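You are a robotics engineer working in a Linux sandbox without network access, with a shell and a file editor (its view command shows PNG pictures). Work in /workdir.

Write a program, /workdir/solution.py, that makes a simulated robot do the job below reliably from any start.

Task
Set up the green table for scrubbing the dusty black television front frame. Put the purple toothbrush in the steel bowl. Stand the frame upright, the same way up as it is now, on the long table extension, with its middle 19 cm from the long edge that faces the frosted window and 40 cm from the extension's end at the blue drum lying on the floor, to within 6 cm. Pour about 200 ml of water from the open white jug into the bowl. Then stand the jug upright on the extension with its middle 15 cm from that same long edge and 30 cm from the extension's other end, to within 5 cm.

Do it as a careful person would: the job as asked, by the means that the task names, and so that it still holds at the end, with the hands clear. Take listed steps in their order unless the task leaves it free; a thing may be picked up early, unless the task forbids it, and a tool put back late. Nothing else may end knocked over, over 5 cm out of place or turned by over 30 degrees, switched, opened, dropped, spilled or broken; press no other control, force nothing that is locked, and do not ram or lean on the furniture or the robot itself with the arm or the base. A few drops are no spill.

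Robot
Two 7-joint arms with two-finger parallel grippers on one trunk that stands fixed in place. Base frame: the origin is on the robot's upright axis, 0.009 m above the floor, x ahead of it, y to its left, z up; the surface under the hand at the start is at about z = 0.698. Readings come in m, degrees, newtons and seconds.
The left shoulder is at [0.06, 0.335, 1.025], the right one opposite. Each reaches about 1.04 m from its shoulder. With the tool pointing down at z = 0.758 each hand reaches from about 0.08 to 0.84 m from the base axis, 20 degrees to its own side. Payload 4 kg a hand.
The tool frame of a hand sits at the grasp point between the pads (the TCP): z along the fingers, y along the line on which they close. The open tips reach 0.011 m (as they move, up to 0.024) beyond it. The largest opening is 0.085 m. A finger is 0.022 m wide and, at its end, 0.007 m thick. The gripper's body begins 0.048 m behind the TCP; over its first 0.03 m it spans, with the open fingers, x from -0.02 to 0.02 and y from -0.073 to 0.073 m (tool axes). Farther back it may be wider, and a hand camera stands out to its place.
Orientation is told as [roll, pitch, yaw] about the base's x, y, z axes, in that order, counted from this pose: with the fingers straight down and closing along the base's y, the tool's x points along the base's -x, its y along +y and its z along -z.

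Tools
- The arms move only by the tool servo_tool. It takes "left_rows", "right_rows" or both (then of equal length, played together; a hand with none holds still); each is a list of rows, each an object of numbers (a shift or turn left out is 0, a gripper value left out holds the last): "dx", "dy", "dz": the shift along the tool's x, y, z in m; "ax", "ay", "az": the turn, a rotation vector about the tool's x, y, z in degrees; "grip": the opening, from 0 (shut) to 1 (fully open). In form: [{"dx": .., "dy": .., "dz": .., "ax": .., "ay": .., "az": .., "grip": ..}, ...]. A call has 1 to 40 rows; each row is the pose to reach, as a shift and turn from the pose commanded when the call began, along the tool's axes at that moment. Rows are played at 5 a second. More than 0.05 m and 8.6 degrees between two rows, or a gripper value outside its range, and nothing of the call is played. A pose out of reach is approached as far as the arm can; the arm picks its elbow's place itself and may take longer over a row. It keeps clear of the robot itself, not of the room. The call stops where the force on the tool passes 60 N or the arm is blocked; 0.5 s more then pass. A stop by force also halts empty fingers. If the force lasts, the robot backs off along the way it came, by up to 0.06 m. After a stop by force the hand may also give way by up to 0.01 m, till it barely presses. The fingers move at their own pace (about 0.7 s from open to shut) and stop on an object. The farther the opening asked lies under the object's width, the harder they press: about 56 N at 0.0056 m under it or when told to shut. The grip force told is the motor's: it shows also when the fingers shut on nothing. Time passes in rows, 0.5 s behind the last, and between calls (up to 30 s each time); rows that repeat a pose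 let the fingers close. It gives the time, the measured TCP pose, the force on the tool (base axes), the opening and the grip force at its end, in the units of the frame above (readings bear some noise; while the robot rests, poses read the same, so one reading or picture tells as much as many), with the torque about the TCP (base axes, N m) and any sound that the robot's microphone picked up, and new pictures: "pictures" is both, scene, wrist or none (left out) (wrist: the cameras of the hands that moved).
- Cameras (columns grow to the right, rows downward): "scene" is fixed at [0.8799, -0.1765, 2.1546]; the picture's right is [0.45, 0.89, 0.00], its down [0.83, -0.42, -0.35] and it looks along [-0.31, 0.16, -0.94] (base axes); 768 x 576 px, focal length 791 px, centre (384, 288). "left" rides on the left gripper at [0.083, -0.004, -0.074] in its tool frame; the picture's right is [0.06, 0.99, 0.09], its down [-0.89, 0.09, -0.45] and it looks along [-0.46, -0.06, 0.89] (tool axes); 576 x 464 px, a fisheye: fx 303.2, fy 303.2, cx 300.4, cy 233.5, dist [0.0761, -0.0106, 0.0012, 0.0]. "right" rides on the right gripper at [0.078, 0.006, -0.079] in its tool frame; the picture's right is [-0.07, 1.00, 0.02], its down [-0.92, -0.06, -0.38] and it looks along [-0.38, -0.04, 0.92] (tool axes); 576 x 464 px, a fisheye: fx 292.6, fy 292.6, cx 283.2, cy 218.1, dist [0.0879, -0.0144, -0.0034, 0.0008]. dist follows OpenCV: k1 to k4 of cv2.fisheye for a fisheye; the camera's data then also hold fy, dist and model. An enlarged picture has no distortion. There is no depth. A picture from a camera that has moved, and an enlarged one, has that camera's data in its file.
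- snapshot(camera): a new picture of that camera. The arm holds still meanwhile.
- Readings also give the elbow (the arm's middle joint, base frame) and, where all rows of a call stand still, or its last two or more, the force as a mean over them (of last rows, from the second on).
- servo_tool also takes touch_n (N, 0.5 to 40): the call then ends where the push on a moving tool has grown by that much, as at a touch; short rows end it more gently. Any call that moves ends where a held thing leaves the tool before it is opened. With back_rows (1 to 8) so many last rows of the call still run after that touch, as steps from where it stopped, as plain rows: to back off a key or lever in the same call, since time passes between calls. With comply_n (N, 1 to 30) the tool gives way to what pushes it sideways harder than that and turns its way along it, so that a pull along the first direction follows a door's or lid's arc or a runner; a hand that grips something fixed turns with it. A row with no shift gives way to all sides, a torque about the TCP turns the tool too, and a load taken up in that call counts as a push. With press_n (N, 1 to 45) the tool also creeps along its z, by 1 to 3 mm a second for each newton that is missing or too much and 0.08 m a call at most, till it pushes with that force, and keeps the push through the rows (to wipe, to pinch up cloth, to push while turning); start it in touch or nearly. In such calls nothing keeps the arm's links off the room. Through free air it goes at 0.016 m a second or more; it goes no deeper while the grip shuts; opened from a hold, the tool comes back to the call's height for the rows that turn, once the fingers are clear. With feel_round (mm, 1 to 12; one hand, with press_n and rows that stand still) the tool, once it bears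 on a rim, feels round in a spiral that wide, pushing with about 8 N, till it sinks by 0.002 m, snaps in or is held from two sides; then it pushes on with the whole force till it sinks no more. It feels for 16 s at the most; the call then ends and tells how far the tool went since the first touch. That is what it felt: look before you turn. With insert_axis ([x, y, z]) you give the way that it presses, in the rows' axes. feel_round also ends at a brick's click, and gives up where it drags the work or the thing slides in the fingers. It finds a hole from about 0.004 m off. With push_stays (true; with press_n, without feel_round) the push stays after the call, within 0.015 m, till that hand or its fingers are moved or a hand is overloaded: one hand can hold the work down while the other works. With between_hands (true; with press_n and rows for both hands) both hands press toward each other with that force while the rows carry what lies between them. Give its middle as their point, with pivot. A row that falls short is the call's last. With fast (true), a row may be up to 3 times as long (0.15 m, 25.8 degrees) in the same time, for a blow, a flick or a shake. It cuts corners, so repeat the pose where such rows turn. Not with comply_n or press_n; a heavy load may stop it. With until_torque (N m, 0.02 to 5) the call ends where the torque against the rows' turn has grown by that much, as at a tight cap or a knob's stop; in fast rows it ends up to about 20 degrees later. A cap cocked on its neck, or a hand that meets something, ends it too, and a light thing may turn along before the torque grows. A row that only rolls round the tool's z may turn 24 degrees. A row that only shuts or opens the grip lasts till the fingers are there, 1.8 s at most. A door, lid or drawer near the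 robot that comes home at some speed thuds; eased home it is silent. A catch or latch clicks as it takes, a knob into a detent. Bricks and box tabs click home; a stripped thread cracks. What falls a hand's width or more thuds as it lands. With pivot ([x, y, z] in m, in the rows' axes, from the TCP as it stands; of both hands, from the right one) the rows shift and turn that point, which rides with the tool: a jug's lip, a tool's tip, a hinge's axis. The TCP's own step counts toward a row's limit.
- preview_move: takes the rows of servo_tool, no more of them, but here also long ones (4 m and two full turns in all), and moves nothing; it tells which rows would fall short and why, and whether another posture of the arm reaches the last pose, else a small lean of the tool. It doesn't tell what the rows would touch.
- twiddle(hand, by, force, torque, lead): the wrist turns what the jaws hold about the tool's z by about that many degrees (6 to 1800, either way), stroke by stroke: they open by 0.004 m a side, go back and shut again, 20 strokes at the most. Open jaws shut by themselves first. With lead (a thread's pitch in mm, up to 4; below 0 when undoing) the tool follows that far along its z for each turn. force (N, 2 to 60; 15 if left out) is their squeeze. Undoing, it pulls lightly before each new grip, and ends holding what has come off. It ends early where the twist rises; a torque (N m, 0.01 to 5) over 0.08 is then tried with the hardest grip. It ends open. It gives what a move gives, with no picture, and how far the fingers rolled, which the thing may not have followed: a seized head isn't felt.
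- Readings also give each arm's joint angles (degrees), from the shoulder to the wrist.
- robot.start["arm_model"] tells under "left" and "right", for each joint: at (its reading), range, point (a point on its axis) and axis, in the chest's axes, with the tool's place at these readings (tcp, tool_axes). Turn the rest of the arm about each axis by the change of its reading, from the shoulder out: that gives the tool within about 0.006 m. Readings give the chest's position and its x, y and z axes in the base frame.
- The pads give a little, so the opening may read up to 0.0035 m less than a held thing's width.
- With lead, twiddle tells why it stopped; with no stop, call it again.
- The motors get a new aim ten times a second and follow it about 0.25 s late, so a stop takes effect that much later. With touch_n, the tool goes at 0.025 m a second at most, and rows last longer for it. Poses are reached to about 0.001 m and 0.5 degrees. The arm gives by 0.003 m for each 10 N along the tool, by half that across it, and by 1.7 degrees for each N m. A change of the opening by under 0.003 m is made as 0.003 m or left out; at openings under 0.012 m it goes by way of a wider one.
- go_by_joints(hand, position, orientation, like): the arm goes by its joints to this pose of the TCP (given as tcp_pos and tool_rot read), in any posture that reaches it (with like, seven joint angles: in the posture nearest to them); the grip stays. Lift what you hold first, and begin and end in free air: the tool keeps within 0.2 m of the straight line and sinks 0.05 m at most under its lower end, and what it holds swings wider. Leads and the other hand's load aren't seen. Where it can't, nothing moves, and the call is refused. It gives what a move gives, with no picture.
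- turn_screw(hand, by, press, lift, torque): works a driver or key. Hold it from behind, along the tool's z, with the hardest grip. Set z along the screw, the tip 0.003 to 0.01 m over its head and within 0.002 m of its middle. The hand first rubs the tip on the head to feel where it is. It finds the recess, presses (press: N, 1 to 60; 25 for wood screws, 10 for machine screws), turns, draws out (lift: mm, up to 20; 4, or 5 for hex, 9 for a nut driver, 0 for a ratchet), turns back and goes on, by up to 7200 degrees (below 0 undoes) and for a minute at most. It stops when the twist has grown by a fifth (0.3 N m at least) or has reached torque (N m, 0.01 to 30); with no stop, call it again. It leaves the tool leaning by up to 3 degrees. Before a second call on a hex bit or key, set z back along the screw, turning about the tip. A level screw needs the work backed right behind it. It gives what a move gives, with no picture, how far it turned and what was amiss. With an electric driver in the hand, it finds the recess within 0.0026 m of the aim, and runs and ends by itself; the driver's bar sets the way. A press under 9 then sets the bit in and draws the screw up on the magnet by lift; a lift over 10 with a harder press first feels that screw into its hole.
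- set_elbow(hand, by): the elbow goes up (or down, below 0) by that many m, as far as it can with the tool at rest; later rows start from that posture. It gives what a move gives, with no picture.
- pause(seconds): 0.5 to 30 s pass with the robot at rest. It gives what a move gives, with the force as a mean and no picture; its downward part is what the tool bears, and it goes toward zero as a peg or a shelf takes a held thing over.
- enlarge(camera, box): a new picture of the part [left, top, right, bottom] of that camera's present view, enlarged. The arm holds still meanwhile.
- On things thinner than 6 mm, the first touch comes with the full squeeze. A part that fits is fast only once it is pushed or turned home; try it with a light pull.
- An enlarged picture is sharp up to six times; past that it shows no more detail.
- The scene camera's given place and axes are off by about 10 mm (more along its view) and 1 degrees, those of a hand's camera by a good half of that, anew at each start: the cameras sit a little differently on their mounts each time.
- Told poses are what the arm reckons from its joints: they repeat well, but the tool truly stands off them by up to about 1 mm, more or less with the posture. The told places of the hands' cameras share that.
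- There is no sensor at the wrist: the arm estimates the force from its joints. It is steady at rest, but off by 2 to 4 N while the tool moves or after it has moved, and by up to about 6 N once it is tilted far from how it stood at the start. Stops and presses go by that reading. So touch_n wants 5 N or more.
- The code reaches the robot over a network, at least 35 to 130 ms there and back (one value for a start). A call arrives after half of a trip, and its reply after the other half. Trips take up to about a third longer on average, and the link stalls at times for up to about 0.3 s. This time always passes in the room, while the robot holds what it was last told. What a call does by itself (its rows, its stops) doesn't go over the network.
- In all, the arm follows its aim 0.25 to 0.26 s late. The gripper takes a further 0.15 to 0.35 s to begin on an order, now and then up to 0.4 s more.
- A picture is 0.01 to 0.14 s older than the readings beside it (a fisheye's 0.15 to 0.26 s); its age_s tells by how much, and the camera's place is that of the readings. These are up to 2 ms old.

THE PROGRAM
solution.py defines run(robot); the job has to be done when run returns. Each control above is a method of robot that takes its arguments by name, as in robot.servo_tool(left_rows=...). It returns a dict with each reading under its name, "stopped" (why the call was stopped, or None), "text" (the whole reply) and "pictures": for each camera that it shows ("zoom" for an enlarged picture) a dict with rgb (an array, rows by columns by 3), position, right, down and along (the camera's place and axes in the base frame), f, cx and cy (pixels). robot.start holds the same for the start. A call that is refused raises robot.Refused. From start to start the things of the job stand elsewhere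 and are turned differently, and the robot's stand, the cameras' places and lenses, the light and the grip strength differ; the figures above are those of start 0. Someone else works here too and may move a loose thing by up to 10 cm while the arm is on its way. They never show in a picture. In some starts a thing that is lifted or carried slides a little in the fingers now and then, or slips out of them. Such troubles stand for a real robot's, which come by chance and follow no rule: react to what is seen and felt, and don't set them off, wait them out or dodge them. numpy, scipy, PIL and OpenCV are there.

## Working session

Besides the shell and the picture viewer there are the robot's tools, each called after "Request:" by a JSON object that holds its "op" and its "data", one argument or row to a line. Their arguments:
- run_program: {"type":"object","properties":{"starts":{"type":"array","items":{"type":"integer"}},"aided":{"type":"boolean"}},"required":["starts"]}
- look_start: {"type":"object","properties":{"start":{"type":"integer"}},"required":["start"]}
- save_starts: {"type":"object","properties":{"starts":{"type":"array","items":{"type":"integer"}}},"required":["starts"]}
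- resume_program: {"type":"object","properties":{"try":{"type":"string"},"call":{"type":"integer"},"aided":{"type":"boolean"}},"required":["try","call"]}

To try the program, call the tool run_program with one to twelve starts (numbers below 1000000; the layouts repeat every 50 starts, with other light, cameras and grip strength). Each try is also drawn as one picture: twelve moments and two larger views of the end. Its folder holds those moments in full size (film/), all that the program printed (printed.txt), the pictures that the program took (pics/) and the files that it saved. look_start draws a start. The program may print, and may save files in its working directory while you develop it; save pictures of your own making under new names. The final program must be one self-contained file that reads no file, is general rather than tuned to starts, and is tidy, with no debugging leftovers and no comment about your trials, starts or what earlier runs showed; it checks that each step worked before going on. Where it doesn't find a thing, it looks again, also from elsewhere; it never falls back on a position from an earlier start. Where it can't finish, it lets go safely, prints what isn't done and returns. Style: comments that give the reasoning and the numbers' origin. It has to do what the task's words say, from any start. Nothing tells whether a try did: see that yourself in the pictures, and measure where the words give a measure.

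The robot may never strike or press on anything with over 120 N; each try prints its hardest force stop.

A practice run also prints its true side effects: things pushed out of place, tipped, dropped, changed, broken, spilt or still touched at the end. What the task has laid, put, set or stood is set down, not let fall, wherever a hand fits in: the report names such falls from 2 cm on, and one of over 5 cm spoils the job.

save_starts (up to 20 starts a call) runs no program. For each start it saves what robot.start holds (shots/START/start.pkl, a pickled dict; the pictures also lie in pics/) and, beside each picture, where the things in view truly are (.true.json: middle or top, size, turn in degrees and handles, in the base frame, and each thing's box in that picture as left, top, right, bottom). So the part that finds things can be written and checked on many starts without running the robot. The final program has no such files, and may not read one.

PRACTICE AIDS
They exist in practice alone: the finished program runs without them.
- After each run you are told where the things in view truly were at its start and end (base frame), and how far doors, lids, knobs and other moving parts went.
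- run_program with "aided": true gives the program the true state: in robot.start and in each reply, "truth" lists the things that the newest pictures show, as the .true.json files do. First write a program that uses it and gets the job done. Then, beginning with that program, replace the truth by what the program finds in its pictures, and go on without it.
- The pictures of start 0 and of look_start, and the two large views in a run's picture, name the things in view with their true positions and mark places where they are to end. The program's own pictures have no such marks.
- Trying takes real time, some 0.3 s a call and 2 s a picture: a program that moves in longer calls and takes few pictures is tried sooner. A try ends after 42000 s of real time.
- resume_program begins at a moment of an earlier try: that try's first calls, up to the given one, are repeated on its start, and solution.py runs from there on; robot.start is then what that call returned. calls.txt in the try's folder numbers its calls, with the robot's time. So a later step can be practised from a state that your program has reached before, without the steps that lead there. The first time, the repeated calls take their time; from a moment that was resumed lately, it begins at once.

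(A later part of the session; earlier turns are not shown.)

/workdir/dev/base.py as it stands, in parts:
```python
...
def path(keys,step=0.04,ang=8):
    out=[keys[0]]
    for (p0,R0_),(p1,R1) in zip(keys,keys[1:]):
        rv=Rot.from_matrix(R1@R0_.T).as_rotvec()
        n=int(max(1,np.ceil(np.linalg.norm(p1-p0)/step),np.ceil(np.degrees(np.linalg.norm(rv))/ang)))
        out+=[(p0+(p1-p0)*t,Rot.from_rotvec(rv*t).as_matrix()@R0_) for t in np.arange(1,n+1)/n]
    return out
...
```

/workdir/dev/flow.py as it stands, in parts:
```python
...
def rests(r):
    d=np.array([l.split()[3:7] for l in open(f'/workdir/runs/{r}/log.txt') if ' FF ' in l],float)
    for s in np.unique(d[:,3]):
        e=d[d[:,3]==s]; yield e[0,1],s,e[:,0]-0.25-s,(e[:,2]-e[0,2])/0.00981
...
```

```bash
cd /workdir && cat src/60_bench.py src/70_steps.py
```

```text
# --------------------------------------------------------------------------------------
# The workplace: what is known of it, and ways through it
# --------------------------------------------------------------------------------------

GOOD_MATCH = 0.29  # an outline in its true place matches 0.35 or more, clutter 0.25 at most


def shortage(room, ample):
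    """A cost that is nil where there is ample room and endless where there is none."""
    return np.where(room > 0, np.maximum(ample / np.maximum(room, 1e-9) - 1, 0), np.inf)


class Bench:
    """The robot at its table, and the things on it as they were last seen."""

    def __init__(self, robot):
        self.robot = robot
        self.readings = dict(robot.start)
        self.arms = self.left, self.right = [Arm(robot, s, self.readings) for s in ("left", "right")]
        self.z = 0.7  # the told height of the top, which is only a first guess
        self.extension = None
        self.errors, self.colours, self.things = {}, {}, {}
        self.latest = []
        self.hold = None
        self.poured = 0.0

    # Looking

    def view(self, camera):
        view = View(self.robot.snapshot(camera=camera)["pictures"][camera], camera, dict(self.readings))
        if self.extension:
            self.adopt(view)
            view.hide_fingers()
        for arm in self.arms:
            centres, radii = arm.balls()
            view.hide_balls(centres[:ARM_BALLS] if arm.side == camera else centres, radii)
        return view

    def adopt(self, view):
        view.correct(self.errors[view.camera])
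        view.table_colour, view.things = self.colours[view.camera], self.things

    def views(self):
        """What the three cameras show; new pictures are only taken after a move."""
        if not self.latest or self.latest[0].readings["clock"] != self.readings["clock"]:
            self.latest = [self.view(camera) for camera in ("left", "right", "scene")]
        return self.latest

    def tour(self, lookouts):
        """Views from each hand at the lookouts, and from above once both arms are aside."""
        views = []
        for arm in self.arms:
            for posture in lookouts:
                self.travel(arm, posture)
                views.append(self.view(arm.side))
            self.travel(arm, ASIDE)
        return views + [self.view("scene")]

    def survey(self):
        """Picture the table from several sides; measure it, the cameras and the things."""
        views = [self.view(arm.side) for arm in self.arms]
        for arm in self.arms:
            # First up, to 10 cm over the frame's top, and inward to stay well within reach.
            inward = unit(flat(arm.chain.points[0] - arm.pose[0]))
            arm.move(shifted(arm.pose, max(0, 1.17 - arm.pose[0][2]) * (Z + inward / 2)))
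        views += self.tour(LOOKOUTS)
        self.colours = table_colours(views, self.z)
        self.z, self.errors = calibrate(views, self.z, self.colours)
        self.extension = Extension(views, self.z, self.colours)
        for view in views:
            self.adopt(view)
        for shape, camera in ((FRAME, "left"), (BOWL, "right"), (JUG, "right"), (BRUSH, "right")):
            self.spot(shape, [view for view in views[2:] if view.camera in (camera, "scene")])

    def spot(self, shape, views, anywhere=False):
        """Note where the views show the thing, and tell whether they do."""
        if shape is BRUSH:
            found = [(np.linalg.norm(brush.foot - view.position), brush)
                     for view in views if (brush := find_brush(view, self.z))]
            thing = min(found, key=lambda f: f[0])[1] if found else None
        else:
            if anywhere or shape not in self.things:
                thing, match = find_anywhere(shape, views, self.z, 1.0)
            else:
                thing, match = find_near(self.things[shape], views)
            thing = thing if match > GOOD_MATCH else None
        if thing:
            self.things[shape] = thing
        return bool(thing)

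    def find(self, shape):
        """Where the thing is now. If it isn't seen at once, look again from other places."""
        if self.spot(shape, self.views()):
            return self.things[shape]
        for inward in (0, 20):
            if self.spot(shape, self.tour(LOOKOUTS + inward * np.eye(7)[0]), anywhere=True):
                return self.things[shape]
        raise Trouble(f"the {shape.name} isn't found")

    def moved(self, shapes):
        """Look for the things again, and tell how far the one that moved the most has."""
        before = [self.things[shape] for shape in shapes if shape in self.things]
        return max((self.things[thing.shape].apart(thing) for thing in before
                    if self.spot(thing.shape, self.views())), default=0)

    # Planning

    def upright(self, foot, yaw, height=0.0):
        """The pose of a thing that stands on the table, or hangs so high over it."""
        return flat(foot) + (self.z + height) * Z, turn(Z, yaw)

    def gaps(self, arm, postures, opening, without=None):
        """For each posture, the arm's distance from the things, the robot and the table.

        With a thing left out the hand is at work, and its height is the step's own affair.
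        """
        centres, radii = arm.chain.balls(postures, opening)
        x, y, z = np.moveaxis(centres, -1, 0)
        # Until the table is surveyed, anything as tall as the frame may stand anywhere on it.
        table = np.maximum(z - self.z - (0 if self.extension else 0.38), 0.25 - x)
        if without:
            table[:, ARM_BALLS + WRIST_BALLS:] = np.inf
        # The robot itself: the plate that bears the arms, its mast, this arm's column, the other arm.
        plate, mast = z - 0.75 + 10 * np.maximum(x - 0.2, 0), np.hypot(x, y) - 0.05
        column = np.maximum(np.linalg.norm(flat(centres - arm.chain.points[0]), axis=-1), z - 1.03) - 0.05
        column[:, :ARM_BALLS - 3] = np.inf
        others, other_radii = self.arms[arm is self.left].balls()
        other = (np.linalg.norm(centres[:, :, None] - others, axis=-1) - other_radii).min(-1)
        gaps = [table, plate, mast, column, other]
        gaps += [thing.distance(centres) for shape, thing in self.things.items() if shape is not without]
        if self.extension:
            # The picture tube and the cartons begin 0.72 m from the window's edge.
            gaps.append(np.maximum(0.72 - self.extension.depth(centres), z - self.z - 0.45))
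        return (np.min(gaps, 0) - radii).min(1)

    def room(self, thing, poses):
        """The least distance from the other things as the thing is carried through the poses."""
        skin = np.vstack([thing.at(pose).point(thing.shape.skin)
                          for pose in poses[:1] + between(poses, 0.03, 12)])
        return min((other.distance(skin).min() for shape, other in self.things.items()
                    if shape not in (thing.shape, BRUSH)), default=np.inf)

    def choose(self, ways, opening, without, as_it_stands=False):
        """The best of the ways (cost, arm, tool poses, ...): its whole cost, the way, and the
        posture to begin it in.

        The servo is played through from each posture that reaches the first pose. Coming
        near a joint limit or an obstacle adds to a way's own cost.
        """
        best, starts = (np.inf, None, None), {}
        for way in sorted(ways, key=lambda way: way[0]):
            cost, arm, poses = way[:3]
            if cost >= best[0]:
                break
            key = arm.side, poses[0][0].tobytes(), poses[0][1].tobytes()
            if key not in starts:
                starts[key] = arm.posture[None] if as_it_stands else arm.chain.postures_for(poses[0])
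            track = arm.chain.follow(starts[key], poses[:1] + between(poses, 0.05, 12))
            if not track.size:
                continue
            postures = track.reshape(-1, 7)
            margins = arm.chain.margin(postures).reshape(len(track), -1).min(0)
            gaps = self.gaps(arm, postures, opening, without).reshape(len(track), -1).min(0)
            costs = cost + shortage(margins - LEAST_MARGIN, 15) + shortage(gaps, 0.035)
            i = np.argmin(costs + np.abs(track[0] - arm.posture).sum(1) / 1000)
            if costs[i] < best[0]:
                best = costs[i], way, track[0, i]
        return best

    def travel(self, arm, posture):
        """Swing the empty hand to the posture, by the shortest clear way through a net of
        postures. A link of the net is only tried, and cut if need be, once a way uses it."""
        ends = np.array([arm.posture, posture])
        if np.ptp(ends, axis=0).max() < 1:
            return
        random = np.random.default_rng(0)
        net = [random.dirichlet([0.5] * 3, 300) @ [*ends, AHEAD] + random.normal(0, 20, (300, 7))]
        # Out of a tight place the way leads upward.
        for end, *pose in zip(ends, *arm.chain.forward(ends)[:2]):
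            net += [arm.chain.solve(end[None], shifted(pose, rise * Z), 6)[0] for rise in (0.1, 0.2, 0.3)]
        net = np.clip(np.vstack(net), arm.chain.low + 8, arm.chain.high - 8)
        net = np.vstack([ends, net[self.gaps(arm, net, arm.opening) > 0.06]])
        needed = np.minimum(0.04, self.gaps(arm, net, arm.opening) - 0.005)
        lengths = np.linalg.norm(net[:, None] - net, axis=2) + 10  # each stop counts 10 degrees

        def is_blocked(a, b):
            link = np.linspace(net[a], net[b], int(lengths[a, b] / 3))
            return self.gaps(arm, link, arm.opening).min() < min(needed[a], needed[b])

        for _ in range(1500):
            before = dijkstra(lengths, indices=1, return_predecessors=True)[1]
            if before[0] < 0:
                break
            way = [0]
            while way[-1] != 1:
                way.append(before[way[-1]])
            blocked = [link for link in zip(way, way[1:]) if is_blocked(*link)]
            for a, b in blocked:
                lengths[a, b] = lengths[b, a] = 0
            if not blocked:
                for stop in way[1:]:
                    arm.swing(net[stop])
                return
        raise Trouble(f"there is no clear way for the {arm.side} arm")

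    def clear_hands(self):
        """Put back what is still held, and swing both arms aside."""
        if self.hold:
            self.hold.put_back()
        for arm in self.arms:
            self.travel(arm, ASIDE)


# --------------------------------------------------------------------------------------
# Taking, carrying and setting down
# --------------------------------------------------------------------------------------

STANDOFF = 0.09  # the last look is from here: the open fingers are still clear of the thing
CARRY = 0.025    # things are carried this low, so that one that slips out lands on its foot


class Handling:
    """A way to take a thing and where to carry it.

    grasps(bench, thing) gives (cost, arm, tool pose), routes(bench, thing) gives (cost, the
    thing's poses). The fingers come with this opening and shut to within these widths.
    """

    def __init__(self, shape, grasps, routes, opening, widths):
        self.shape, self.grasps, self.routes = shape, grasps, routes
        self.opening, self.widths = opening, widths

    def plan(self, bench, thing):
        """Choose a grasp together with a route that the arm can then follow."""
        ways = []
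        for (cost, arm, pose), (more, route) in itertools.product(self.grasps(bench, thing),
                                                                  self.routes(bench, thing)):
            grasp = compose(inverse(thing.pose), pose)
            poses = [backed(pose, STANDOFF), pose, *(compose(place, grasp) for place in route)]
            ways.append((cost + more, arm, poses + [backed(poses[-1], STANDOFF)], grasp))
        return bench.choose(ways, self.opening, self.shape)


class Hold:
    """One thing in one hand, from the approach to the letting go."""

    def __init__(self, bench, handling):
        """Bring the open hand to the standoff. Anything may be moved while the arm is on its
        way, so look again from there, and plan anew until nothing has changed."""
        self.bench, self.handling, self.shape = bench, handling, handling.shape
        for _ in range(4):
            planned = bench.things[self.shape]
            _, way, posture = handling.plan(bench, planned)
            if not way:
                raise Trouble(f"there is no clear way to take the {self.shape.name}")
            _, self.arm, _, self.grasp = way
            bench.travel(bench.arms[self.arm is bench.left], ASIDE)
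            bench.travel(self.arm, posture)
            self.arm.grip(FULL_OPENING)
            if not bench.spot(self.shape, bench.views()):
                bench.find(self.shape)
            elif max(bench.things[self.shape].apart(planned), self.others_moved()) < 0.02:
                break
        else:
            raise Trouble(f"the {self.shape.name} isn't seen in one place")
        self.lying = bench.things[self.shape]
        self.trail = [shifted(self.lying.pose, CARRY * Z)]
        self.arm.grip(handling.opening)
        self.empty_force = self.arm.read("ft_force")
        bench.hold = self

    @property
    def thing(self):
        return self.lying.at(compose(self.arm.pose, inverse(self.grasp)))

    def tool_at(self, place):
        return compose(place, self.grasp)

    def others_moved(self):
        return self.bench.moved([shape for shape in (BOWL, JUG, FRAME) if shape is not self.shape])

    def holds(self):
        return self.handling.widths[0] < self.arm.opening < self.handling.widths[1]

    def check(self):
        self.bench.things[self.shape] = self.thing
        if not self.holds():
            raise Trouble(f"the {self.shape.name} isn't in the fingers")

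    def shut(self):
        self.arm.grip(0)
        self.check()
        # The fingers centre the thing between them; along them it stays where it was.
        place, spin = compose(inverse(self.arm.pose), self.lying.pose)
        place[1] = inverse(self.grasp)[0][1]
        self.grasp = inverse((place, spin))

    def take(self):
        self.arm.move(self.tool_at(self.lying.pose), step=0.015)
        self.shut()
        self.carry(shifted(self.thing.pose, CARRY * Z), step=0.005)

    def resight(self):
        """See how the thing sits in the fingers now, as it may have turned or slid in them."""
        tcp = self.arm.pose[0]

        def in_hand(thing, x):
            spin = Rotation.from_rotvec(x[:3] / 0.1).as_matrix()
            return thing.at((tcp + spin @ (thing.foot - tcp) + x[3:], spin @ thing.pose[1]))

        thing, match = refine(self.thing, self.bench.views(), in_hand, 6, (0.008, 0.003, 0.001))
        note("RESIGHT", "%.2f" % match, "was", err(self.thing), "now", err(thing))
        if match > GOOD_MATCH:
            self.grasp = compose(inverse(thing.pose), self.arm.pose)
        self.check()

    def route(self, routes):
        """The best of the routes from where the thing and the arm are now."""
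        ways = [(cost, self.arm, [self.arm.pose, *map(self.tool_at, route),
                                  backed(self.tool_at(route[-1]), STANDOFF)], route)
                for cost, route in routes(self.bench, self.thing)]
        _, way, _ = self.bench.choose(ways, self.handling.opening, self.shape, as_it_stands=True)
        if not way:
            raise Trouble(f"there is no clear way to carry the {self.shape.name}")
        return way[3]

    def carry(self, *places, step=0.015, angle=3.0):
        self.trail += between([self.thing.pose, *places], 0.045, 8)
        self.arm.move(*map(self.tool_at, places), step=step, angle=angle)
        self.check()

    def retrace(self, mark, step=0.015, angle=4.0):
        """Go back the way that the thing came, to where its trail was so long."""
        gaps = [self.thing.apart(self.thing.at(place)) for place in self.trail]
        back = self.trail[mark - 1:max(mark, np.argmin(gaps))][::-1]
        self.arm.move(*map(self.tool_at, back), step=step, angle=angle)
        del self.trail[mark:]
        self.check()

    def set_down(self):
        lowest = self.thing.point(self.shape.corners)[:, 2].min()
        if not self.arm.feel_down(lowest - self.bench.z + 0.02):
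            raise Trouble(f"the table isn't felt under the {self.shape.name}")
        self.let_go(backed(self.arm.pose, STANDOFF))

    def let_go(self, away):
        """Open and withdraw. Fingers that lost their hold stay shut: the thing may be next to them."""
        thing = self.thing
        self.bench.things[self.shape] = thing.at(self.bench.upright(thing.foot, thing.yaw))
        if self.holds():
            self.arm.grip(self.handling.opening)
        self.bench.hold = None
        self.arm.move(away, step=0.015)

    def put_back(self):
        """After trouble, set the thing down where it came from, or else where it is."""
        try:
            if self.holds():
                self.retrace(1)
        except Trouble as trouble:
            print(f"On the way back, {trouble}.")
        if self.holds():
            self.set_down()
        else:
            self.let_go(backed(self.arm.pose, STANDOFF))


# --------------------------------------------------------------------------------------
# The toothbrush
# --------------------------------------------------------------------------------------


def brush_grasps(bench, brush):
    """Across its middle, with the fingertips on the table. Leaning along it adds reach."""
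    along, across, _ = brush.pose[1].T
    for arm, lean, flip in itertools.product(bench.arms, range(-50, 51, 10), (1, -1)):
        fingers = turn(across, -lean) @ -Z
        tips = brush.foot - 0.008 * along + 0.011 * abs(fingers @ along) * Z  # on a corner
        pose = tips - tip_reach(0) * fingers, tool_axes(fingers, flip * across)
        yield (lean / 30) ** 2 + (arm is bench.left), arm, pose


def brush_routes(bench, brush):
    """To 9 cm over its place: the head at the bottom's edge, the handle on the rim opposite."""
    bowl = bench.things[BOWL]
    head, rim = bowl.scale * np.array([[BOTTOM_RADIUS, 0, BOTTOM_Z], [-WALL_RADIUS, 0, RIM_Z]])
    along = unit(head - rim)
    rest = head - along * brush.scale * BRUSH_LENGTH / 2, tool_axes(np.cross(along, Y), Y)
    high = shifted(brush.pose, max(0, bench.z + RIM_Z + 0.05 - brush.foot[2]) * Z)
    for swing in range(-90, 91, 30):
        over = compose((bowl.foot + STANDOFF * Z, turn(Z, brush.yaw + swing)), rest)
        yield abs(swing) / 90, [high, over]


def put_brush_in_bowl(bench):
    bench.find(BRUSH)
    hold = Hold(bench, Handling(BRUSH, brush_grasps, brush_routes, 0.032, (0.003, 0.018)))
    arm = hold.arm
    # The handle is under a centimetre thick, so the table is felt for.
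    arm.move(shifted(hold.tool_at(hold.lying.pose), 0.012 * Z), step=0.02)
    if not arm.feel_down(0.03):
        raise Trouble("the table isn't felt at the toothbrush")
    touch = arm.pose
    for height in (0.008, 0.003):  # the tips come 2 mm forward as they shut
        arm.move(shifted(touch, height * Z))
    hold.shut()
    for _ in range(4):
        bowl = bench.things[BOWL]
        hold.carry(*hold.route(brush_routes), step=0.025, angle=5)
        if bench.spot(BOWL, bench.views()) and bench.things[BOWL].apart(bowl) < 0.005:
            break
    else:
        raise Trouble("the bowl isn't seen under the toothbrush")
    # It stops 3 mm short: the light bowl would slide before a touch is felt.
    hold.carry(shifted(hold.thing.pose, (0.02 - STANDOFF) * Z))
    arm.feel_down(0.017)
    hold.let_go(shifted(arm.pose, 0.14 * Z))
    del bench.things[BRUSH]


def brush_is_in_bowl(bench):
    """At least a quarter of the brush's 15 square cm shows purple through the bowl's opening."""
    step = 0.0015
    grid = level_grid((-0.1, 0.1), (-0.1, 0.1), RIM_Z, step)
    opening = bench.find(BOWL).point(grid[np.linalg.norm(flat(grid), axis=-1) < WALL_RADIUS])
    return any(purple(view, opening).sum() * step ** 2 > 3.5e-4 for view in bench.views())


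# --------------------------------------------------------------------------------------
# The frame
# --------------------------------------------------------------------------------------


def frame_goal(bench):
    return bench.extension.spot(0.19, 0.40, drum_end=True)


def frame_grasps(bench, frame):
    """From behind, one finger over the top bar and one under it: the frame hangs plumb there.

    The aim is 3 mm high, so that the fingers lift the frame rather than press on it. Coming
    at a slant keeps the wrist off the shoulder; the camera is on the side that swings away.
    """
    bar = frame.point([0, np.mean(BAR_Y), np.mean(BAR_Z) + 0.003])
    for arm, slant in itertools.product(bench.arms, (-30, -20, -10, 10, 20, 30)):
        pose = bar, tool_axes(heading(frame.yaw + 90 + slant), np.sign(slant) * Z)
        yield (slant / 40) ** 2 + (arm is bench.right), arm, pose


def frame_routes(bench, frame):
    """Straight to its place, and square to the table unless that leaves too little room."""
    table = bench.extension
    for swing, dodge in itertools.product(range(-30, 61, 15), (0, 0.02)):
        yaw = yaw_of(-table.along) + swing
        route = [bench.upright(frame.foot, frame.yaw, CARRY),
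                 bench.upright(frame_goal(bench) + dodge * table.along, yaw, CARRY)]
        crowding = shortage(bench.room(frame, route), 0.03) + shortage(bench.room(frame, route[1:]), 0.07)
        yield abs(swing) / 60 + dodge / 0.03 + crowding, route


def stand_frame(bench):
    hold = Hold(bench, Handling(FRAME, frame_grasps, frame_routes, FULL_OPENING, (0.015, 0.05)))
    hold.take()
    hold.carry(*hold.route(frame_routes))
    hold.set_down()


def frame_is_placed(bench):
    """Within the 6 cm asked, less 2 cm for the errors of measuring."""
    return np.linalg.norm(bench.find(FRAME).foot - frame_goal(bench)) < 0.04
```

```bash
cd /workdir && cat src/80_pour.py src/90_run.py; cat dev/trace.py
```

```text
# --------------------------------------------------------------------------------------
# The jug
# --------------------------------------------------------------------------------------

WATER, NEWTONS_PER_ML = 200, 0.00981
LIP = np.array([-MOUTH_RADIUS, 0, MOUTH_Z])
DRY_TILT, STEEPEST = 60, 122  # filled to its shoulder it would begin to run; it is all but empty
ARC = 7                       # places on the way round the bowl


def jug_goal(bench):
    return bench.extension.spot(0.15, 0.30, drum_end=False)


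def neck_grasps(bench, jug):
    """From above, with the tips at the neck's foot. The jug hangs plumb and turns any way."""
    for roll in range(0, 360, 45):
        pose = jug.point([0, 0, 0.238]) + tip_reach(2 * MOUTH_RADIUS) * Z, tool_axes(-Z, heading(roll))
        yield 0, bench.right, pose


def handle_grasps(bench, jug):
    """Level and at a slant, with one finger through the handle and the bar at the pads' middle.

    Taken from straight behind, the jug would tip in the fingers, which only hold that turn by
    friction. At a slant it bears against the pads' edges. More than 62 degrees would bring
    the inner finger within a centimetre of the jug's wall.
    """
    for slant in (62, -62):
        fingers = turn(Z, jug.yaw + slant) @ turn(Y, -2) @ -X  # dead level has no one roll and yaw
        bar = jug.point([HANDLE_X, 0, 0.176])
        yield 0, bench.right, (bar - 0.005 * fingers, tool_axes(fingers, np.cross(fingers, Z)))


def round_the_bowl(bench, jug, foot, yaw):
    """Upright places from the jug's to another one, on an arc that keeps off the bowl."""
    middle = bench.things[BOWL].foot
    a, b = flat(jug.foot - middle), flat(foot - middle)
    bearings = yaw_of(a) + np.linspace(0, wrap(yaw_of(b) - yaw_of(a)), ARC)
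    radii = np.linspace(np.linalg.norm(a), np.linalg.norm(b), ARC)
    radii[1:-1] = np.maximum(radii[1:-1], 0.23)  # the brush's end, the jug's corner and 2 cm
    yaws = jug.yaw + np.linspace(0, wrap(yaw - jug.yaw), ARC)
    return [bench.upright(middle + radius * heading(bearing), yaw, CARRY)
            for radius, bearing, yaw in zip(radii, bearings, yaws)]


def by_the_neck(places):
    """The handling that stands the jug in one of the places (foot, yaw)."""
    def routes(bench, jug):
        for (foot, yaw), turn_late in itertools.product(places, (False, True)):
            route = round_the_bowl(bench, jug, foot, jug.yaw if turn_late else yaw)
            route.append(bench.upright(foot, yaw, CARRY))
            yield abs(wrap(yaw - jug.yaw)) / 360 + turn_late / 10 + shortage(bench.room(jug, route), 0.04), route

    return Handling(JUG, neck_grasps, routes, FULL_OPENING, (0.03, 0.055))


def shift_jug(bench, places):
    hold = Hold(bench, by_the_neck(places))
    hold.take()
    hold.carry(*hold.route(hold.handling.routes), angle=5)
    hold.set_down()


def tilted(bench, jug, yaws, tilt):
    """The jug's pose at a tilt of the pour. Its handle swings from one yaw to the other before
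    any water runs, which keeps the wrist within reach.

    The lip comes in and down as far as the jug's face lets it: 2.5 cm off the table and
    1.7 cm off the brush's end, wherever on the rim that lies.
    """
    tilts = [0, 20, 45, 70, 90, 130]
    back = np.interp(tilt, tilts, [0.21, 0.15, 0.085, 0.04, 0.03, 0.02])
    high = np.interp(tilt, tilts, [0.279, 0.29, 0.268, 0.226, 0.193, 0.14])
    yaw = np.interp(tilt, [0, DRY_TILT], yaws)
    spin = turn(Z, yaw) @ turn(Y, -tilt)
    lip = bench.things[BOWL].foot + jug.scale * (back * heading(yaw) + high * Z)
    return lip - jug.scale * spin @ LIP, spin


def pouring_routes(bench, jug):
    """To the bowl, through the whole tilt and back; best from over the extension. The yaws
    span what the right arm reaches with the one slant at the handle and with the other."""
    table = bench.extension
    for yaws in [*itertools.product((-140, -155), range(-210, -149, 10)),
                 *itertools.product([-65], range(-75, 1, 15))]:
        tilts = [tilted(bench, jug, yaws, tilt) for tilt in (0, 20, 45, DRY_TILT, 90, STEEPEST)]
        route = round_the_bowl(bench, jug, tilts[0][0], yaws[0]) + tilts[1:]
        overhang = np.clip((table.depth(tilts[0][0]) + 0.07 - table.width) / 0.02, 0, 3)
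        crowding = shortage(bench.room(jug, route), 0.03)
        yield abs(yaws[1] - yaws[0]) / 100 + overhang + crowding, route + tilts[-2::-1]


POURING = Handling(JUG, handle_grasps, pouring_routes, 0.048, (0.017, 0.032))


def ready_jug(bench):
    """Turn the jug's handle to the hand first, if that makes the pour clearly easier."""
    jug, table = bench.find(JUG), bench.extension
    least, best = POURING.plan(bench, jug)[0], None
    feet = [jug.foot + (depth - table.depth(jug.foot)) * table.across + run * table.along
            for depth in (0.11, 0.15, 0.2) for run in (0, -0.05, -0.1, -0.3)]
    for foot in sorted(feet, key=lambda foot: np.linalg.norm(foot - jug.foot)):
        effort = 1.5 + np.linalg.norm(foot - jug.foot) / 0.2
        # Its final place comes only after the pour.
        if effort + 1 > least or np.linalg.norm(foot - jug_goal(bench)) < 0.07:
            continue
        for yaw in (-135, -20):
            cost = effort + POURING.plan(bench, jug.at(bench.upright(foot, yaw)))[0]
            if cost < least:
                cost += by_the_neck([(foot, yaw)]).plan(bench, jug)[0] / 2
            if cost < least:
                least, best = cost, (foot, yaw)
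    if best:
        shift_jug(bench, [best])


def first_tilt(jug, volume):
    """The steepest tilt at which so many millilitres still fit into the jug under its lip."""
    cells = box(*(np.arange(low + 0.0025, high, 0.005)
                  for low, high in zip(JUG.corners.min(0), JUG.corners.max(0))))
    cells = cells[JUG.distance(cells) < -0.001] - LIP
    return max((tilt for tilt in range(DRY_TILT, STEEPEST)
                if (0.5 * jug.scale) ** 3 * np.sum(cells @ turn(Y, -tilt)[2] < 0) > volume),
               default=DRY_TILT)


def run_off(curve, seconds):
    """Water that stands over the lip runs off ever more slowly: curve = (ml in all, seconds)."""
    return curve[0] * (1 - np.exp(-np.asarray(seconds) / curve[1]))


def fit_run_off(times, weights):
    """The curve that fits the changes between the readings, which are good to 2 ml. Its time
    is about 4 s. The median and the loss pass over a jump from the arm's settling."""
    def misfit(curve):
        return np.r_[np.diff(run_off(curve, times) - weights) / 2, curve[1] - 4]

    guess = np.median(np.diff(weights) / np.diff(run_off((1, 4), times)))
    return least_squares(misfit, (guess, 4), loss="cauchy", bounds=((-np.inf, 2.5), (np.inf, 7))).x


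def let_run(bench, hold):
    """Hold the jug still and count what runs out, until it is enough or clearly won't be.
    Gives the millilitres that would yet run out at this tilt.

    Each move shifts the force reading by about 1 N, which is 100 ml. So only changes at rest
    count, and the fitted curve fills in the moments of moving.
    """
    # The last row was half done 0.6 s before the reply, and the arm is 0.25 s late.
    since = bench.readings["clock"] - 0.35
    before, times, weights = bench.poured, [], []
    while True:
        hold.arm.call("pause", seconds=0.5)
        hold.check()
        times.append(bench.readings["clock"] - 0.25 - since)
        weights.append(hold.arm.read("mean force")[2] / NEWTONS_PER_ML)
        note("FF", bench.readings["clock"], np.degrees(np.arccos(hold.thing.pose[1][2, 2])).round(), hold.arm.read("mean force")[2], since)
        if len(times) in (3, 4) and np.ptp(weights[-3:]) < 3:
            return 0
        if len(times) >= 6:
            curve = fit_run_off(times, weights)
            gone = max(0, run_off(curve, times[-1] + 0.7))  # by then the next move has taken effect
            bench.poured = before + gone
            note("POURED", curve, bench.poured)
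            if bench.poured > WATER - 3 or before + curve[0] < WATER + 5 or times[-1] > 15:
                return max(0, curve[0] - gone)


def measure_out(bench, hold, yaws):
    """Tilt on in steps. A degree lets out up to 55 ml, so even the step that passes the onset
    unawares can't pour too much; after it the steps aim a little over what is still wanted."""
    # The jug holds less than it weighs; 100 ml more allow for the error of weighing.
    volume = (hold.empty_force - hold.arm.read("ft_force"))[2] / NEWTONS_PER_ML + 100
    tilt, further = DRY_TILT, first_tilt(hold.thing, volume) - DRY_TILT
    while bench.poured < WATER - 12:
        if tilt + further > STEEPEST:
            raise Trouble("no more water runs from the jug")
        rows = np.linspace(tilt, tilt + further, int(further / 2.6) + 2)[1:]
        hold.carry(*[tilted(bench, hold.lying, yaws, row) for row in rows], step=0.03, angle=5)
        tilt += further
        to_come = let_run(bench, hold)
        further = np.clip((1.15 * (WATER - bench.poured) - to_come) / 55, 0.4, 2.5)


def pour_water(bench):
    ready_jug(bench)
    hold = Hold(bench, POURING)
    hold.take()
    for _ in range(4):
        hold.resight()
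        route = hold.route(pouring_routes)
        yaws = np.unwrap([hold.lying.at(route[i]).yaw for i in (ARC - 1, ARC + 2)], period=360)
        hold.carry(*route[:ARC])
        if hold.others_moved() > 0.015:
            continue
        hold.resight()
        bowl, upright = bench.things[BOWL], len(hold.trail)
        hold.carry(*[tilted(bench, hold.lying, yaws, tilt) for tilt in range(0, DRY_TILT + 1, 5)], step=0.03, angle=4)
        hold.resight()
        if bench.spot(BOWL, bench.views()) and bench.things[BOWL].apart(bowl) < 0.015:
            break
        hold.retrace(upright)
    else:
        raise Trouble("the bowl isn't seen under the jug's mouth")
    measure_out(bench, hold, yaws)
    hold.retrace(upright, step=0.03, angle=8)
    hold.resight()
    hold.others_moved()
    hold.carry(*hold.route(ending_routes))
    hold.set_down()


def water_is_poured(bench):
    return bench.poured > 0.9 * WATER


def ending_routes(bench, jug):
    for swing in range(-60, 61, 15):
        route = round_the_bowl(bench, jug, jug_goal(bench), jug.yaw + swing)
        yield abs(swing) / 100 + shortage(bench.room(jug, route), 0.03), route


def place_jug(bench):
    shift_jug(bench, [(jug_goal(bench), bench.things[JUG].yaw + swing) for swing in (0, -45, 45, 90)])


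def jug_is_placed(bench):
    """Within the 5 cm asked, less 2 cm for the errors of measuring."""
    return np.linalg.norm(bench.find(JUG).foot - jug_goal(bench)) < 0.03


# --------------------------------------------------------------------------------------
# The job
# --------------------------------------------------------------------------------------

STEPS = [  # what is to be done, how to tell that it is, and how to do it
    ("measure the table", lambda bench: bench.extension is not None, Bench.survey),
    ("put the toothbrush in the bowl", brush_is_in_bowl, put_brush_in_bowl),
    ("stand the frame in its place", frame_is_placed, stand_frame),
    ("pour the water", water_is_poured, pour_water),
    ("stand the jug in its place", jug_is_placed, place_jug),
]
MOST_TRIES = 5


def run(robot):
    """Always do the first step that isn't seen to be done, so that all still hold at the end."""
    bench = Bench(robot)
    tries = [0] * len(STEPS)
    step = 0
    while tries[step] <= MOST_TRIES:
        try:
            if bench.extension:
                bench.clear_hands()
            for step, (_, is_done, do) in enumerate(STEPS):
                if not is_done(bench):
                    break
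            else:
                print(f"All is done; about {bench.poured:.0f} ml are in the bowl.")
                return
            if tries[step] < MOST_TRIES:
                do(bench)
        except Trouble as trouble:
            print(f"While trying to {STEPS[step][0]}: {trouble}.")
        tries[step] += 1
    print("Not done, or not seen to be done: " + "; ".join(name for name, _, _ in STEPS[step:]) + ".")


# ---- development tracing (not part of the final program)
import pickle as _pickle, traceback as _tb, time as _time
np.set_printoptions(suppress=True, linewidth=220, precision=4)
_run = run
def run(robot):
    log = open("log.txt", "w"); times = open("times.txt", "w"); kept = []; truth = {}; state = {"n": 0, "clock": 0}
    def note(*a): print("%3d %5.1f" % (state["n"], state["clock"]), *a, file=log, flush=True)
    globals()["note"] = note
    def take_truth(o):
        t = o.get("truth")
        if t:
            for x in (t.get("things", t) if isinstance(t, dict) else t): truth[x["name"].split()[-1]] = dict(x, n=state["n"])
    take_truth(robot.start)
    class Proxy:
        start, Refused = robot.start, robot.Refused
        def __getattr__(self, name):
            def f(**kw):
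                state["n"] += 1; t_call = _time.time()
                try: o = getattr(robot, name)(**kw)
                except robot.Refused as e:
                    note("REFUSED", name, e); raise
                print(state["n"], name, "%.2f %.1f" % (o.get("clock", state["clock"]) - state["clock"], _time.time() - t_call), file=times, flush=True)
                state["clock"] = o.get("clock", state["clock"]); take_truth(o)
                side = kw.get("hand") or ("left" if "left_rows" in kw else "right")
                if name in ("snapshot", "enlarge"):
                    p = dict(list(o["pictures"].values())[0]); p["rgb"] = cv2.imencode(".png", np.asarray(p["rgb"], np.uint8))[1]
                    kept.append(dict(n=state["n"], pic=p, cam=kw["camera"], o=state.get("o"), truth=dict(truth), held=(lambda h: h and (h.shape.name, h.thing.pose, h.thing.scale))(state["bench"].hold), things={t.shape.name: (t.pose, t.scale) for t in state["bench"].things.values()}))
                else:
                    state["o"] = {k: v for k, v in o.items() if k not in ("pictures", "text", "truth")}
                    odd = [l[:150] for l in o["text"].splitlines() if any(w in l for w in ("reach", "sound", "heard", "thud"))]
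                    note(name[:5], side[0], len(kw.get(side + "_rows", "")), o[side + "_tcp_pos"], "F", o[side + "_ft_force"], "w", o[side + "_gripper_width"], o[side + "_gripper_force"],
                         np.round(o[side + "_joint angles"]).astype(int), ("STOP " + o["stopped"]) if o["stopped"] else "", *odd)
                return o
            return f
    spot, choose, init, _settle = Bench.spot, Bench.choose, Bench.__init__, settle
    def settle_(c, v):
        t, m = _settle(c, v); state["match"] = m; return t, m
    globals()["settle"] = settle_
    def err(t):
        T = truth.get(t.shape.name.split()[-1])
        if not T: return ""
        c = t.point([0, 0, T["size"][2] / 2 / t.scale])
        return "err %s yaw %.1f tilt %s (n%d)" % (np.round(1000 * (c - T["centre"])), 0 if t.shape.round else wrap(t.yaw - T["yaw"]), "%s/%.0f" % (T["tilt"], np.degrees(np.arccos(min(1, t.pose[1][2, 2])))), T["n"])
    globals()["err"] = err
    def spot_(self, shape, views, anywhere=False):
        state["match"] = 0; t0 = _time.process_time(); r = spot(self, shape, views, anywhere); t = self.things.get(shape)
        note("SPOT", shape.name, r, "m%.2f" % state["match"], *([t.foot[:2], "%.1f s%.3f" % (t.yaw, t.scale), err(t)] if t else []), "%.1fs" % (_time.process_time() - t0)); return r
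    def choose_(self, ways, *a, **k):
        c, w, q = r = choose(self, ways, *a, **k); note("WAY", "%.2f" % c, *([w[1].side, q.round()] if w else [])); return r
    def init_(self, r): init(self, r); state["bench"] = self
    Bench.spot, Bench.choose, Bench.__init__ = spot_, choose_, init_
    def trouble(self, *a): note("TROUBLE", *a); Exception.__init__(self, *a)
    Trouble.__init__ = trouble
    t_start = _time.time()
    try: _run(Proxy())
    except Exception: print(_tb.format_exc()[-900:])
    b = state["bench"]; note("REAL %.0f s, cpu %.0f s" % (_time.time() - t_start, _time.process_time()))
    _pickle.dump(dict(views=kept, z=b.z, errors=b.errors, colours=b.colours, ext=b.extension and vars(b.extension)), open("trace.pkl", "wb"))
```

```bash
cd /workdir && cat dev/flow.py dev/scale.py dev/fake.py; ls runs | tail -30
```

```text
import numpy as np,sys
from scipy.optimize import least_squares
np.set_printoptions(linewidth=250,suppress=True,precision=1)
def rests(r):
    d=np.array([l.split()[3:7] for l in open(f'/workdir/runs/{r}/log.txt') if ' FF ' in l],float)
    for s in np.unique(d[:,3]):
        e=d[d[:,3]==s]; yield e[0,1],s,e[:,0]-0.25-s,(e[:,2]-e[0,2])/0.00981
if __name__=='__main__':
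  for r in sys.argv[1:]:
    print(r)
    for tilt,s,t,v in rests(r):
        if v[-1]-v[1]<4: continue
        out=[]
        for name,f in (('exp',lambda x,t:x[0]*(1-np.exp(-t/x[1]))),('1.5',lambda x,t:x[0]*(1-1/(1+t/x[1]/2)**2)),('2',lambda x,t:x[0]*(1-1/(1+t/x[1])))):
            R=least_squares(lambda x:f(x,t)-x[2]-v,[100,5,0]); out.append('%s E%.0f tau%.1f before%.0f rms%.1f'%(name,*R.x,np.sqrt(np.mean(R.fun**2))))
        print('  ',tilt,'t0 %.2f dt %.2f'%(t[0],np.diff(t).mean()),v.round().astype(int),'\n       ',' | '.join(out))
import numpy as np,sys
np.set_printoptions(linewidth=250,suppress=True)
def steps(r):
    out=[]; L=open(f'/workdir/runs/{r}/log.txt').read().splitlines()
    for i,l in enumerate(L):
        w=l.split()
        if len(w)>3 and w[2]=='LL':
            if w[3]!='pause': out.append(dict(t=float(w[4]),l0=float(w[5]),r0=float(w[9]),p=[],est=None))
            else: out[-1]['p'].append((float(w[4]),float(w[6]),float(w[5]),float(L[i+1].split()[5]) if ' FF ' in L[i+1] else np.nan,float(w[9])))
        if len(w)>3 and w[2]=='POURED': out[-1]['est']=float(w[-1])
    return [s for s in out if s['p']]
if __name__=='__main__':
  for r in sys.argv[1:]:
    S=steps(r); z=S[0]['p'][0][1]; print(r); ml=lambda v:np.nan_to_num(np.round(v/.00981)).astype(int)
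    for s in S:
        p=np.array(s['p']); print('  L',ml(np.array(z-s['l0'])),ml(z-p[:,1]),' Rmean',ml(p[:,3]-p[-1,3]),'Rend',ml(np.r_[s['r0'],p[:3,4]]-p[-1,3]),'est',s['est'] and round(s['est']))
# kinematic dry run of the planner on true layouts
exec(open('dev/lib.py').read())
class Fake:
    class Refused(Exception): pass
    def __init__(s,st):
        s.start=st; s.ch={k:Chain(st,k) for k in('left','right')}; s.o={k:v for k,v in st.items() if k!='pictures'}; s.w=0.012; s.minm=99; s.n=0
    def put(s,side,q):
        p,R=(a[0] for a in s.ch[side].forward(q[None])[:2]); s.n+=1
        s.o[side+'_joint angles']=q; s.o[side+'_tcp_pos']=p; s.o[side+'_tool_rot']=Rotation.from_matrix(R@FINGERS_DOWN).as_euler('xyz',degrees=True); s.o['stopped']=None
        return dict(s.o)
    def go_by_joints(s,hand,position,orientation,like): return s.put(hand,np.array(like))
    def pause(s,seconds): return dict(s.o)
    def servo_tool(s,touch_n=None,**kw):
        (k,rows),=kw.items(); side=k[:-5]; P=tool_pose(s.o,side); q=np.array(s.o[side+'_joint angles'],float)[None]
        if touch_n: rows=rows[:-9]
        for r in rows:
            g=lambda *n:np.array([r.get(x,0) for x in n],float)
            q,ok=s.ch[side].solve(q,compose(P,(g('dx','dy','dz'),Rotation.from_rotvec(g('ax','ay','az'),degrees=True).as_matrix())),3)
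            if not ok[0]: print('   unreachable',q.round())
            s.minm=min(s.minm,s.ch[side].margin(q)[0])
            if 'grip' in r: s.o[side+'_gripper_width']=max(0.0175,r['grip']*0.085)
        o=s.put(side,q[0]); o['stopped']='touch' if touch_n else None; return o
import warnings; warnings.simplefilter('ignore')
def bench_for(s,jit=None):
    T=true(s); r=Fake(pickle.load(open(f'shots/{s}/start.pkl','rb'))); b=Bench(r)
    for a in b.arms: a.swing(ASIDE)
    e=T['extension']; b.z=e['top'][2]; sc=e['size'][0]/1.28; E=b.extension=Extension.__new__(Extension)
    E.along=-heading(e['yaw']); E.across=np.cross(E.along,Z); E.width=e['size'][1]; E.origin=np.array(e['top'])-E.across*E.width/2; E.ends=np.array([-.5,.5])*e['size'][0]; E.drum_end=1
    for sh,n in ((JUG,'jug'),(BOWL,'bowl'),(FRAME,'frame'),(BRUSH,'toothbrush')):
        b.things[sh]=Thing(sh,(flat(T[n]['centre'])+b.z*Z,turn(Z,T[n]['yaw'])),sc)
    b.views=lambda *a:[]; b.view=lambda c:None; b.spot=lambda sh,v,anywhere=False:True
    return b
note=lambda *a:None
Hold.resight=lambda s:None
Hold.holds=lambda s:s.arm.opening<0.02
def measure_out(b,hold,yaws):
    hold.carry(*[tilted(b,hold.lying,yaws,t) for t in range(60,116,5)]); b.poured=200; print(' yaws',yaws.round(),end='')
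_init=Hold.__init__
def init(self,b,h):
    t=time.time(); c,w,q=h.plan(b,b.things[h.shape])
    if w:
        tr=w[1].chain.follow(q[None],w[2][:1]+between(w[2],0.05,12))[:,0]
        print(' |',h.grasps.__name__[:2],w[1].side[0],'c%.1f/%.1f m%.0f g%.0f'%(w[0],c,w[1].chain.margin(tr).min(),1000*b.gaps(w[1],tr,h.opening,h.shape).min()),*([q.round().astype(int)] if V else []),end='')
    _init(self,b,h)
Hold.__init__=init
V='v' in sys.argv
if __name__=='__main__':
  for s in [int(x) for x in sys.argv[1:] if x!='v']:
    b=bench_for(s%50); t0=time.time(); mv=''
    if s>=50:
        rg=np.random.default_rng(s); sh=[BOWL,JUG,BOWL,JUG,FRAME,BRUSH][rg.integers(6)]; t=b.things[sh]
        while True:
            d=rg.uniform(.05,.1)*heading(rg.uniform(0,360)); p=shifted(t.pose,d)
            if b.room(t,[p])>0.015 and b.extension.depth(p[0])>0.06 and (sh is BRUSH or t.at(p).distance(b.things[BRUSH].point(BRUSH.skin)).min()>0.015): break
        b.things[sh]=t.at(p); mv='%s%s'%(sh.name[:2],(100*d[:2]).round().astype(int))
    print('%2d %4.0f'%(s,b.things[JUG].yaw),mv,end='')
    for f in (put_brush_in_bowl,stand_frame,pour_water):
        try: f(b); b.clear_hands()
        except Trouble as e:
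            print(' !!',f.__name__,e,end=''); b.hold=None
            for a in b.arms: a.swing(ASIDE)
    print(' min %.0f n%d %.0fs'%(b.robot.minm,b.robot.n,time.time()-t0),flush=True)
009_start21
009_start25
009_start28
009_start4
009_start5
009_start9
010_start2
011_start2
012_start2
013_start2
014_start0
014_start1
014_start3
014_start4
014_start5
014_start6
014_start7
014_start8
015_start0
015_start1
015_start15
015_start7
016_start11
016_start19
016_start24
016_start26
017_start10
017_start11
017_start19
017_start24
```

```bash
cd /workdir && cat > dev/meter.py <<'EOF'
import sys; sys.path.insert(0,'dev')
from flow import *
import glob
for r in sorted(glob.glob('runs/01[5-7]_*')):
    r=r[5:]; print(r)
    for tilt,s,t,v in rests(r): print('   ',tilt,'t0 %.2f'%t[0],np.diff(v).round().astype(int))
EOF
python3 dev/meter.py; python3 dev/scale.py 017_start10 017_start11 017_start19 017_start24 | cut -c1-230
```

```text
015_start0
    96.0 t0 1.25 [-2  1 -2  4 -1]
    100.0 t0 1.15 [ 0  1 -2  3  1]
    104.0 t0 1.25 [ 0  2  1  0 -1]
    111.0 t0 1.25 [47 33 21 15 13 10  9  7  6]
    112.0 t0 1.15 [3 5 5 3 4]
    113.0 t0 1.25 [7 9 4 1 2]
015_start1
    96.0 t0 1.15 [39  0 -1  1  3]
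    100.0 t0 1.25 [-15  -1   1   1  -1]
    104.0 t0 1.25 [-2 -3  2  2  1]
    110.0 t0 1.15 [22 16 13 12  9]
    112.0 t0 1.15 [19 16  9 12  9  7]
015_start15
    96.0 t0 1.15 [-1  2 -1 -2  0]
    100.0 t0 1.25 [ 1  1  0  2 -1]
    104.0 t0 1.25 [ 2 -2  2  1  0]
    110.0 t0 1.15 [42 31 21 13 13 10  8]
    111.0 t0 1.15 [5 7 2 2 3]
    112.0 t0 1.25 [10  7  6  5  4]
015_start7
    95.0 t0 1.25 [-25   0   0   0   0]
    100.0 t0 1.25 [-11   0   0   0   0]
    104.0 t0 1.25 [4 2 2 1 0]
    110.0 t0 1.25 [61 43 30 20 17]
016_start11
    102.0 t0 1.20 [27  4 -4  2  1]
    105.0 t0 1.20 [4 3 2 5 2]
    107.0 t0 1.20 [20 13 11  9  9]
    108.0 t0 1.20 [8 9 6 4 5]
    108.0 t0 1.20 [6 3 5 2 4]
016_start19
    98.0 t0 1.20 [-5 -2 -2  0  4]
    100.0 t0 1.20 [-5  1 -1]
    103.0 t0 1.20 [-1  1]
    105.0 t0 1.20 [ 1 -1]
    108.0 t0 1.20 [10  8  6  5  4]
    110.0 t0 1.20 [20 13  9 13  8]
    111.0 t0 1.20 [32 55 13 10  8]
016_start24
017_start10
  L -3 [  0 -13 -16 -16]  Rmean [14 -1 -1  0] Rend [32 21  1 21] est None
  L -3 [-10 -10  -8]  Rmean [2 0 0] Rend [-25   5   5   5] est None
  L -3 [6 4 4 4]  Rmean [-6 -1  0  0] Rend [-36 -15  -5   5] est None
  L -23 [-18 -17 -17 -16]  Rmean [-1  2  1  0] Rend [ 38   7  17 -13] est None
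  L -34 [-17  -6   3  10  19  25]  Rmean [-55 -39 -27 -17  -8   0] Rend [-63 -43 -22 -43] est 78
  L 58 [ 65  84  99 112 124 134]  Rmean [-62 -47 -33 -20  -8   0] Rend [-81 -70 -40 -30] est 163
  L 129 [133 141 148 157 160 167]  Rmean [-24 -17 -12  -5  -2   0] Rend [-31 -20 -20 -10] est 197
  L 180 [177 177]  Rmean [0 0] Rend [0 0 0] est None
017_start11
  L 7 [ 0  0 -1 -1 -3 -4]  Rmean [ 3 -1  2  2 -2  0] Rend [114 -18 -18   2] est 0.0
  L 7 [12 13 14 13 12 12]  Rmean [-7  4  7  5  5  0] Rend [-70  -9   1   1] est 13
  L -85 [-63 -50 -40 -32 -25 -18]  Rmean [-44 -32 -24 -13  -9   0] Rend [-74 -34 -23 -23] est 68
  L 38 [-22 -18 -10 -22 -13  -7]  Rmean [-66 -47 -31 -17  -8   0] Rend [-101  -50  -50  -19] est 167
  L 7 [ 4 12 18 23 28 31]  Rmean [-24 -16 -10  -6   0   0] Rend [-47 -37 -16 -27] est 204
  L -44 [-42 -44]  Rmean [0 0] Rend [0 0 0] est None
017_start19
  L 2 [ 0 -1  1  3  2  2]  Rmean [10  1 -1 -2 -3  0] Rend [119 -23  -3   7] est 0.0
  L 43 [47 47 46 47 47 48]  Rmean [5 4 2 1 1 0] Rend [ -2  18  -2 -22] est 0.0
  L -18 [-15 -15 -14]  Rmean [0 2 0] Rend [-23  -3 -13  -3] est None
  L 12 [ 9 13 16 17 17 17]  Rmean [ 0  2 -1 -1  0  0] Rend [-2  8  8  8] est 5
  L 43 [ 62  76  88  95 103 110]  Rmean [-48 -36 -27 -14  -6   0] Rend [-109  -38  -68  -17] est 70
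  L 84 [121 145 161 176 186 194 201 206]  Rmean [-95 -69 -51 -37 -27 -16  -5   0] Rend [-61 -92 -51 -41] est 197
  L 236 [228 228]  Rmean [0 0] Rend [0 0 0] est None
017_start24
  L 59 [ 0 -1  0  4  2  2]  Rmean [10  0  3  2  1  0] Rend [134   1   1   1] est 0.0
  L -43 [-49 -49 -47]  Rmean [2 1 0] Rend [-1  9 -1  9] est None
  L -73 [-82 -77 -78 -78]  Rmean [11  2  0  0] Rend [67  6 -4 -4] est None
  L -84 [-70 -62 -61 -57 -54 -56]  Rmean [-70 -14 -10  -6  -2   0] Rend [ -7 -17 -17  -7] est 32
  L -2 [24 45 62 77 88 97]  Rmean [-77 -55 -37 -21 -10   0] Rend [-83 -62 -52 -21] est 148
  L 49 [70 76 85 92 93 98]  Rmean [-39 -31 -22 -13  -6   0] Rend [-30 -30 -30 -19] est 198
  L 110 [106 107]  Rmean [0 0] Rend [0 0 0] est NoneTraceback (most recent call last):
  File "/workdir/dev/meter.py", line 6, in <module>
    for tilt,s,t,v in rests(r): print('   ',tilt,'t0 %.2f'%t[0],np.diff(v).round().astype(int))
                      ~~~~~^^^
  File "/workdir/dev/flow.py", line 6, in rests
    for s in np.unique(d[:,3]):
                       ~^^^^^
IndexError: too many indices for array: array is 1-dimensional, but 2 were indexed
```

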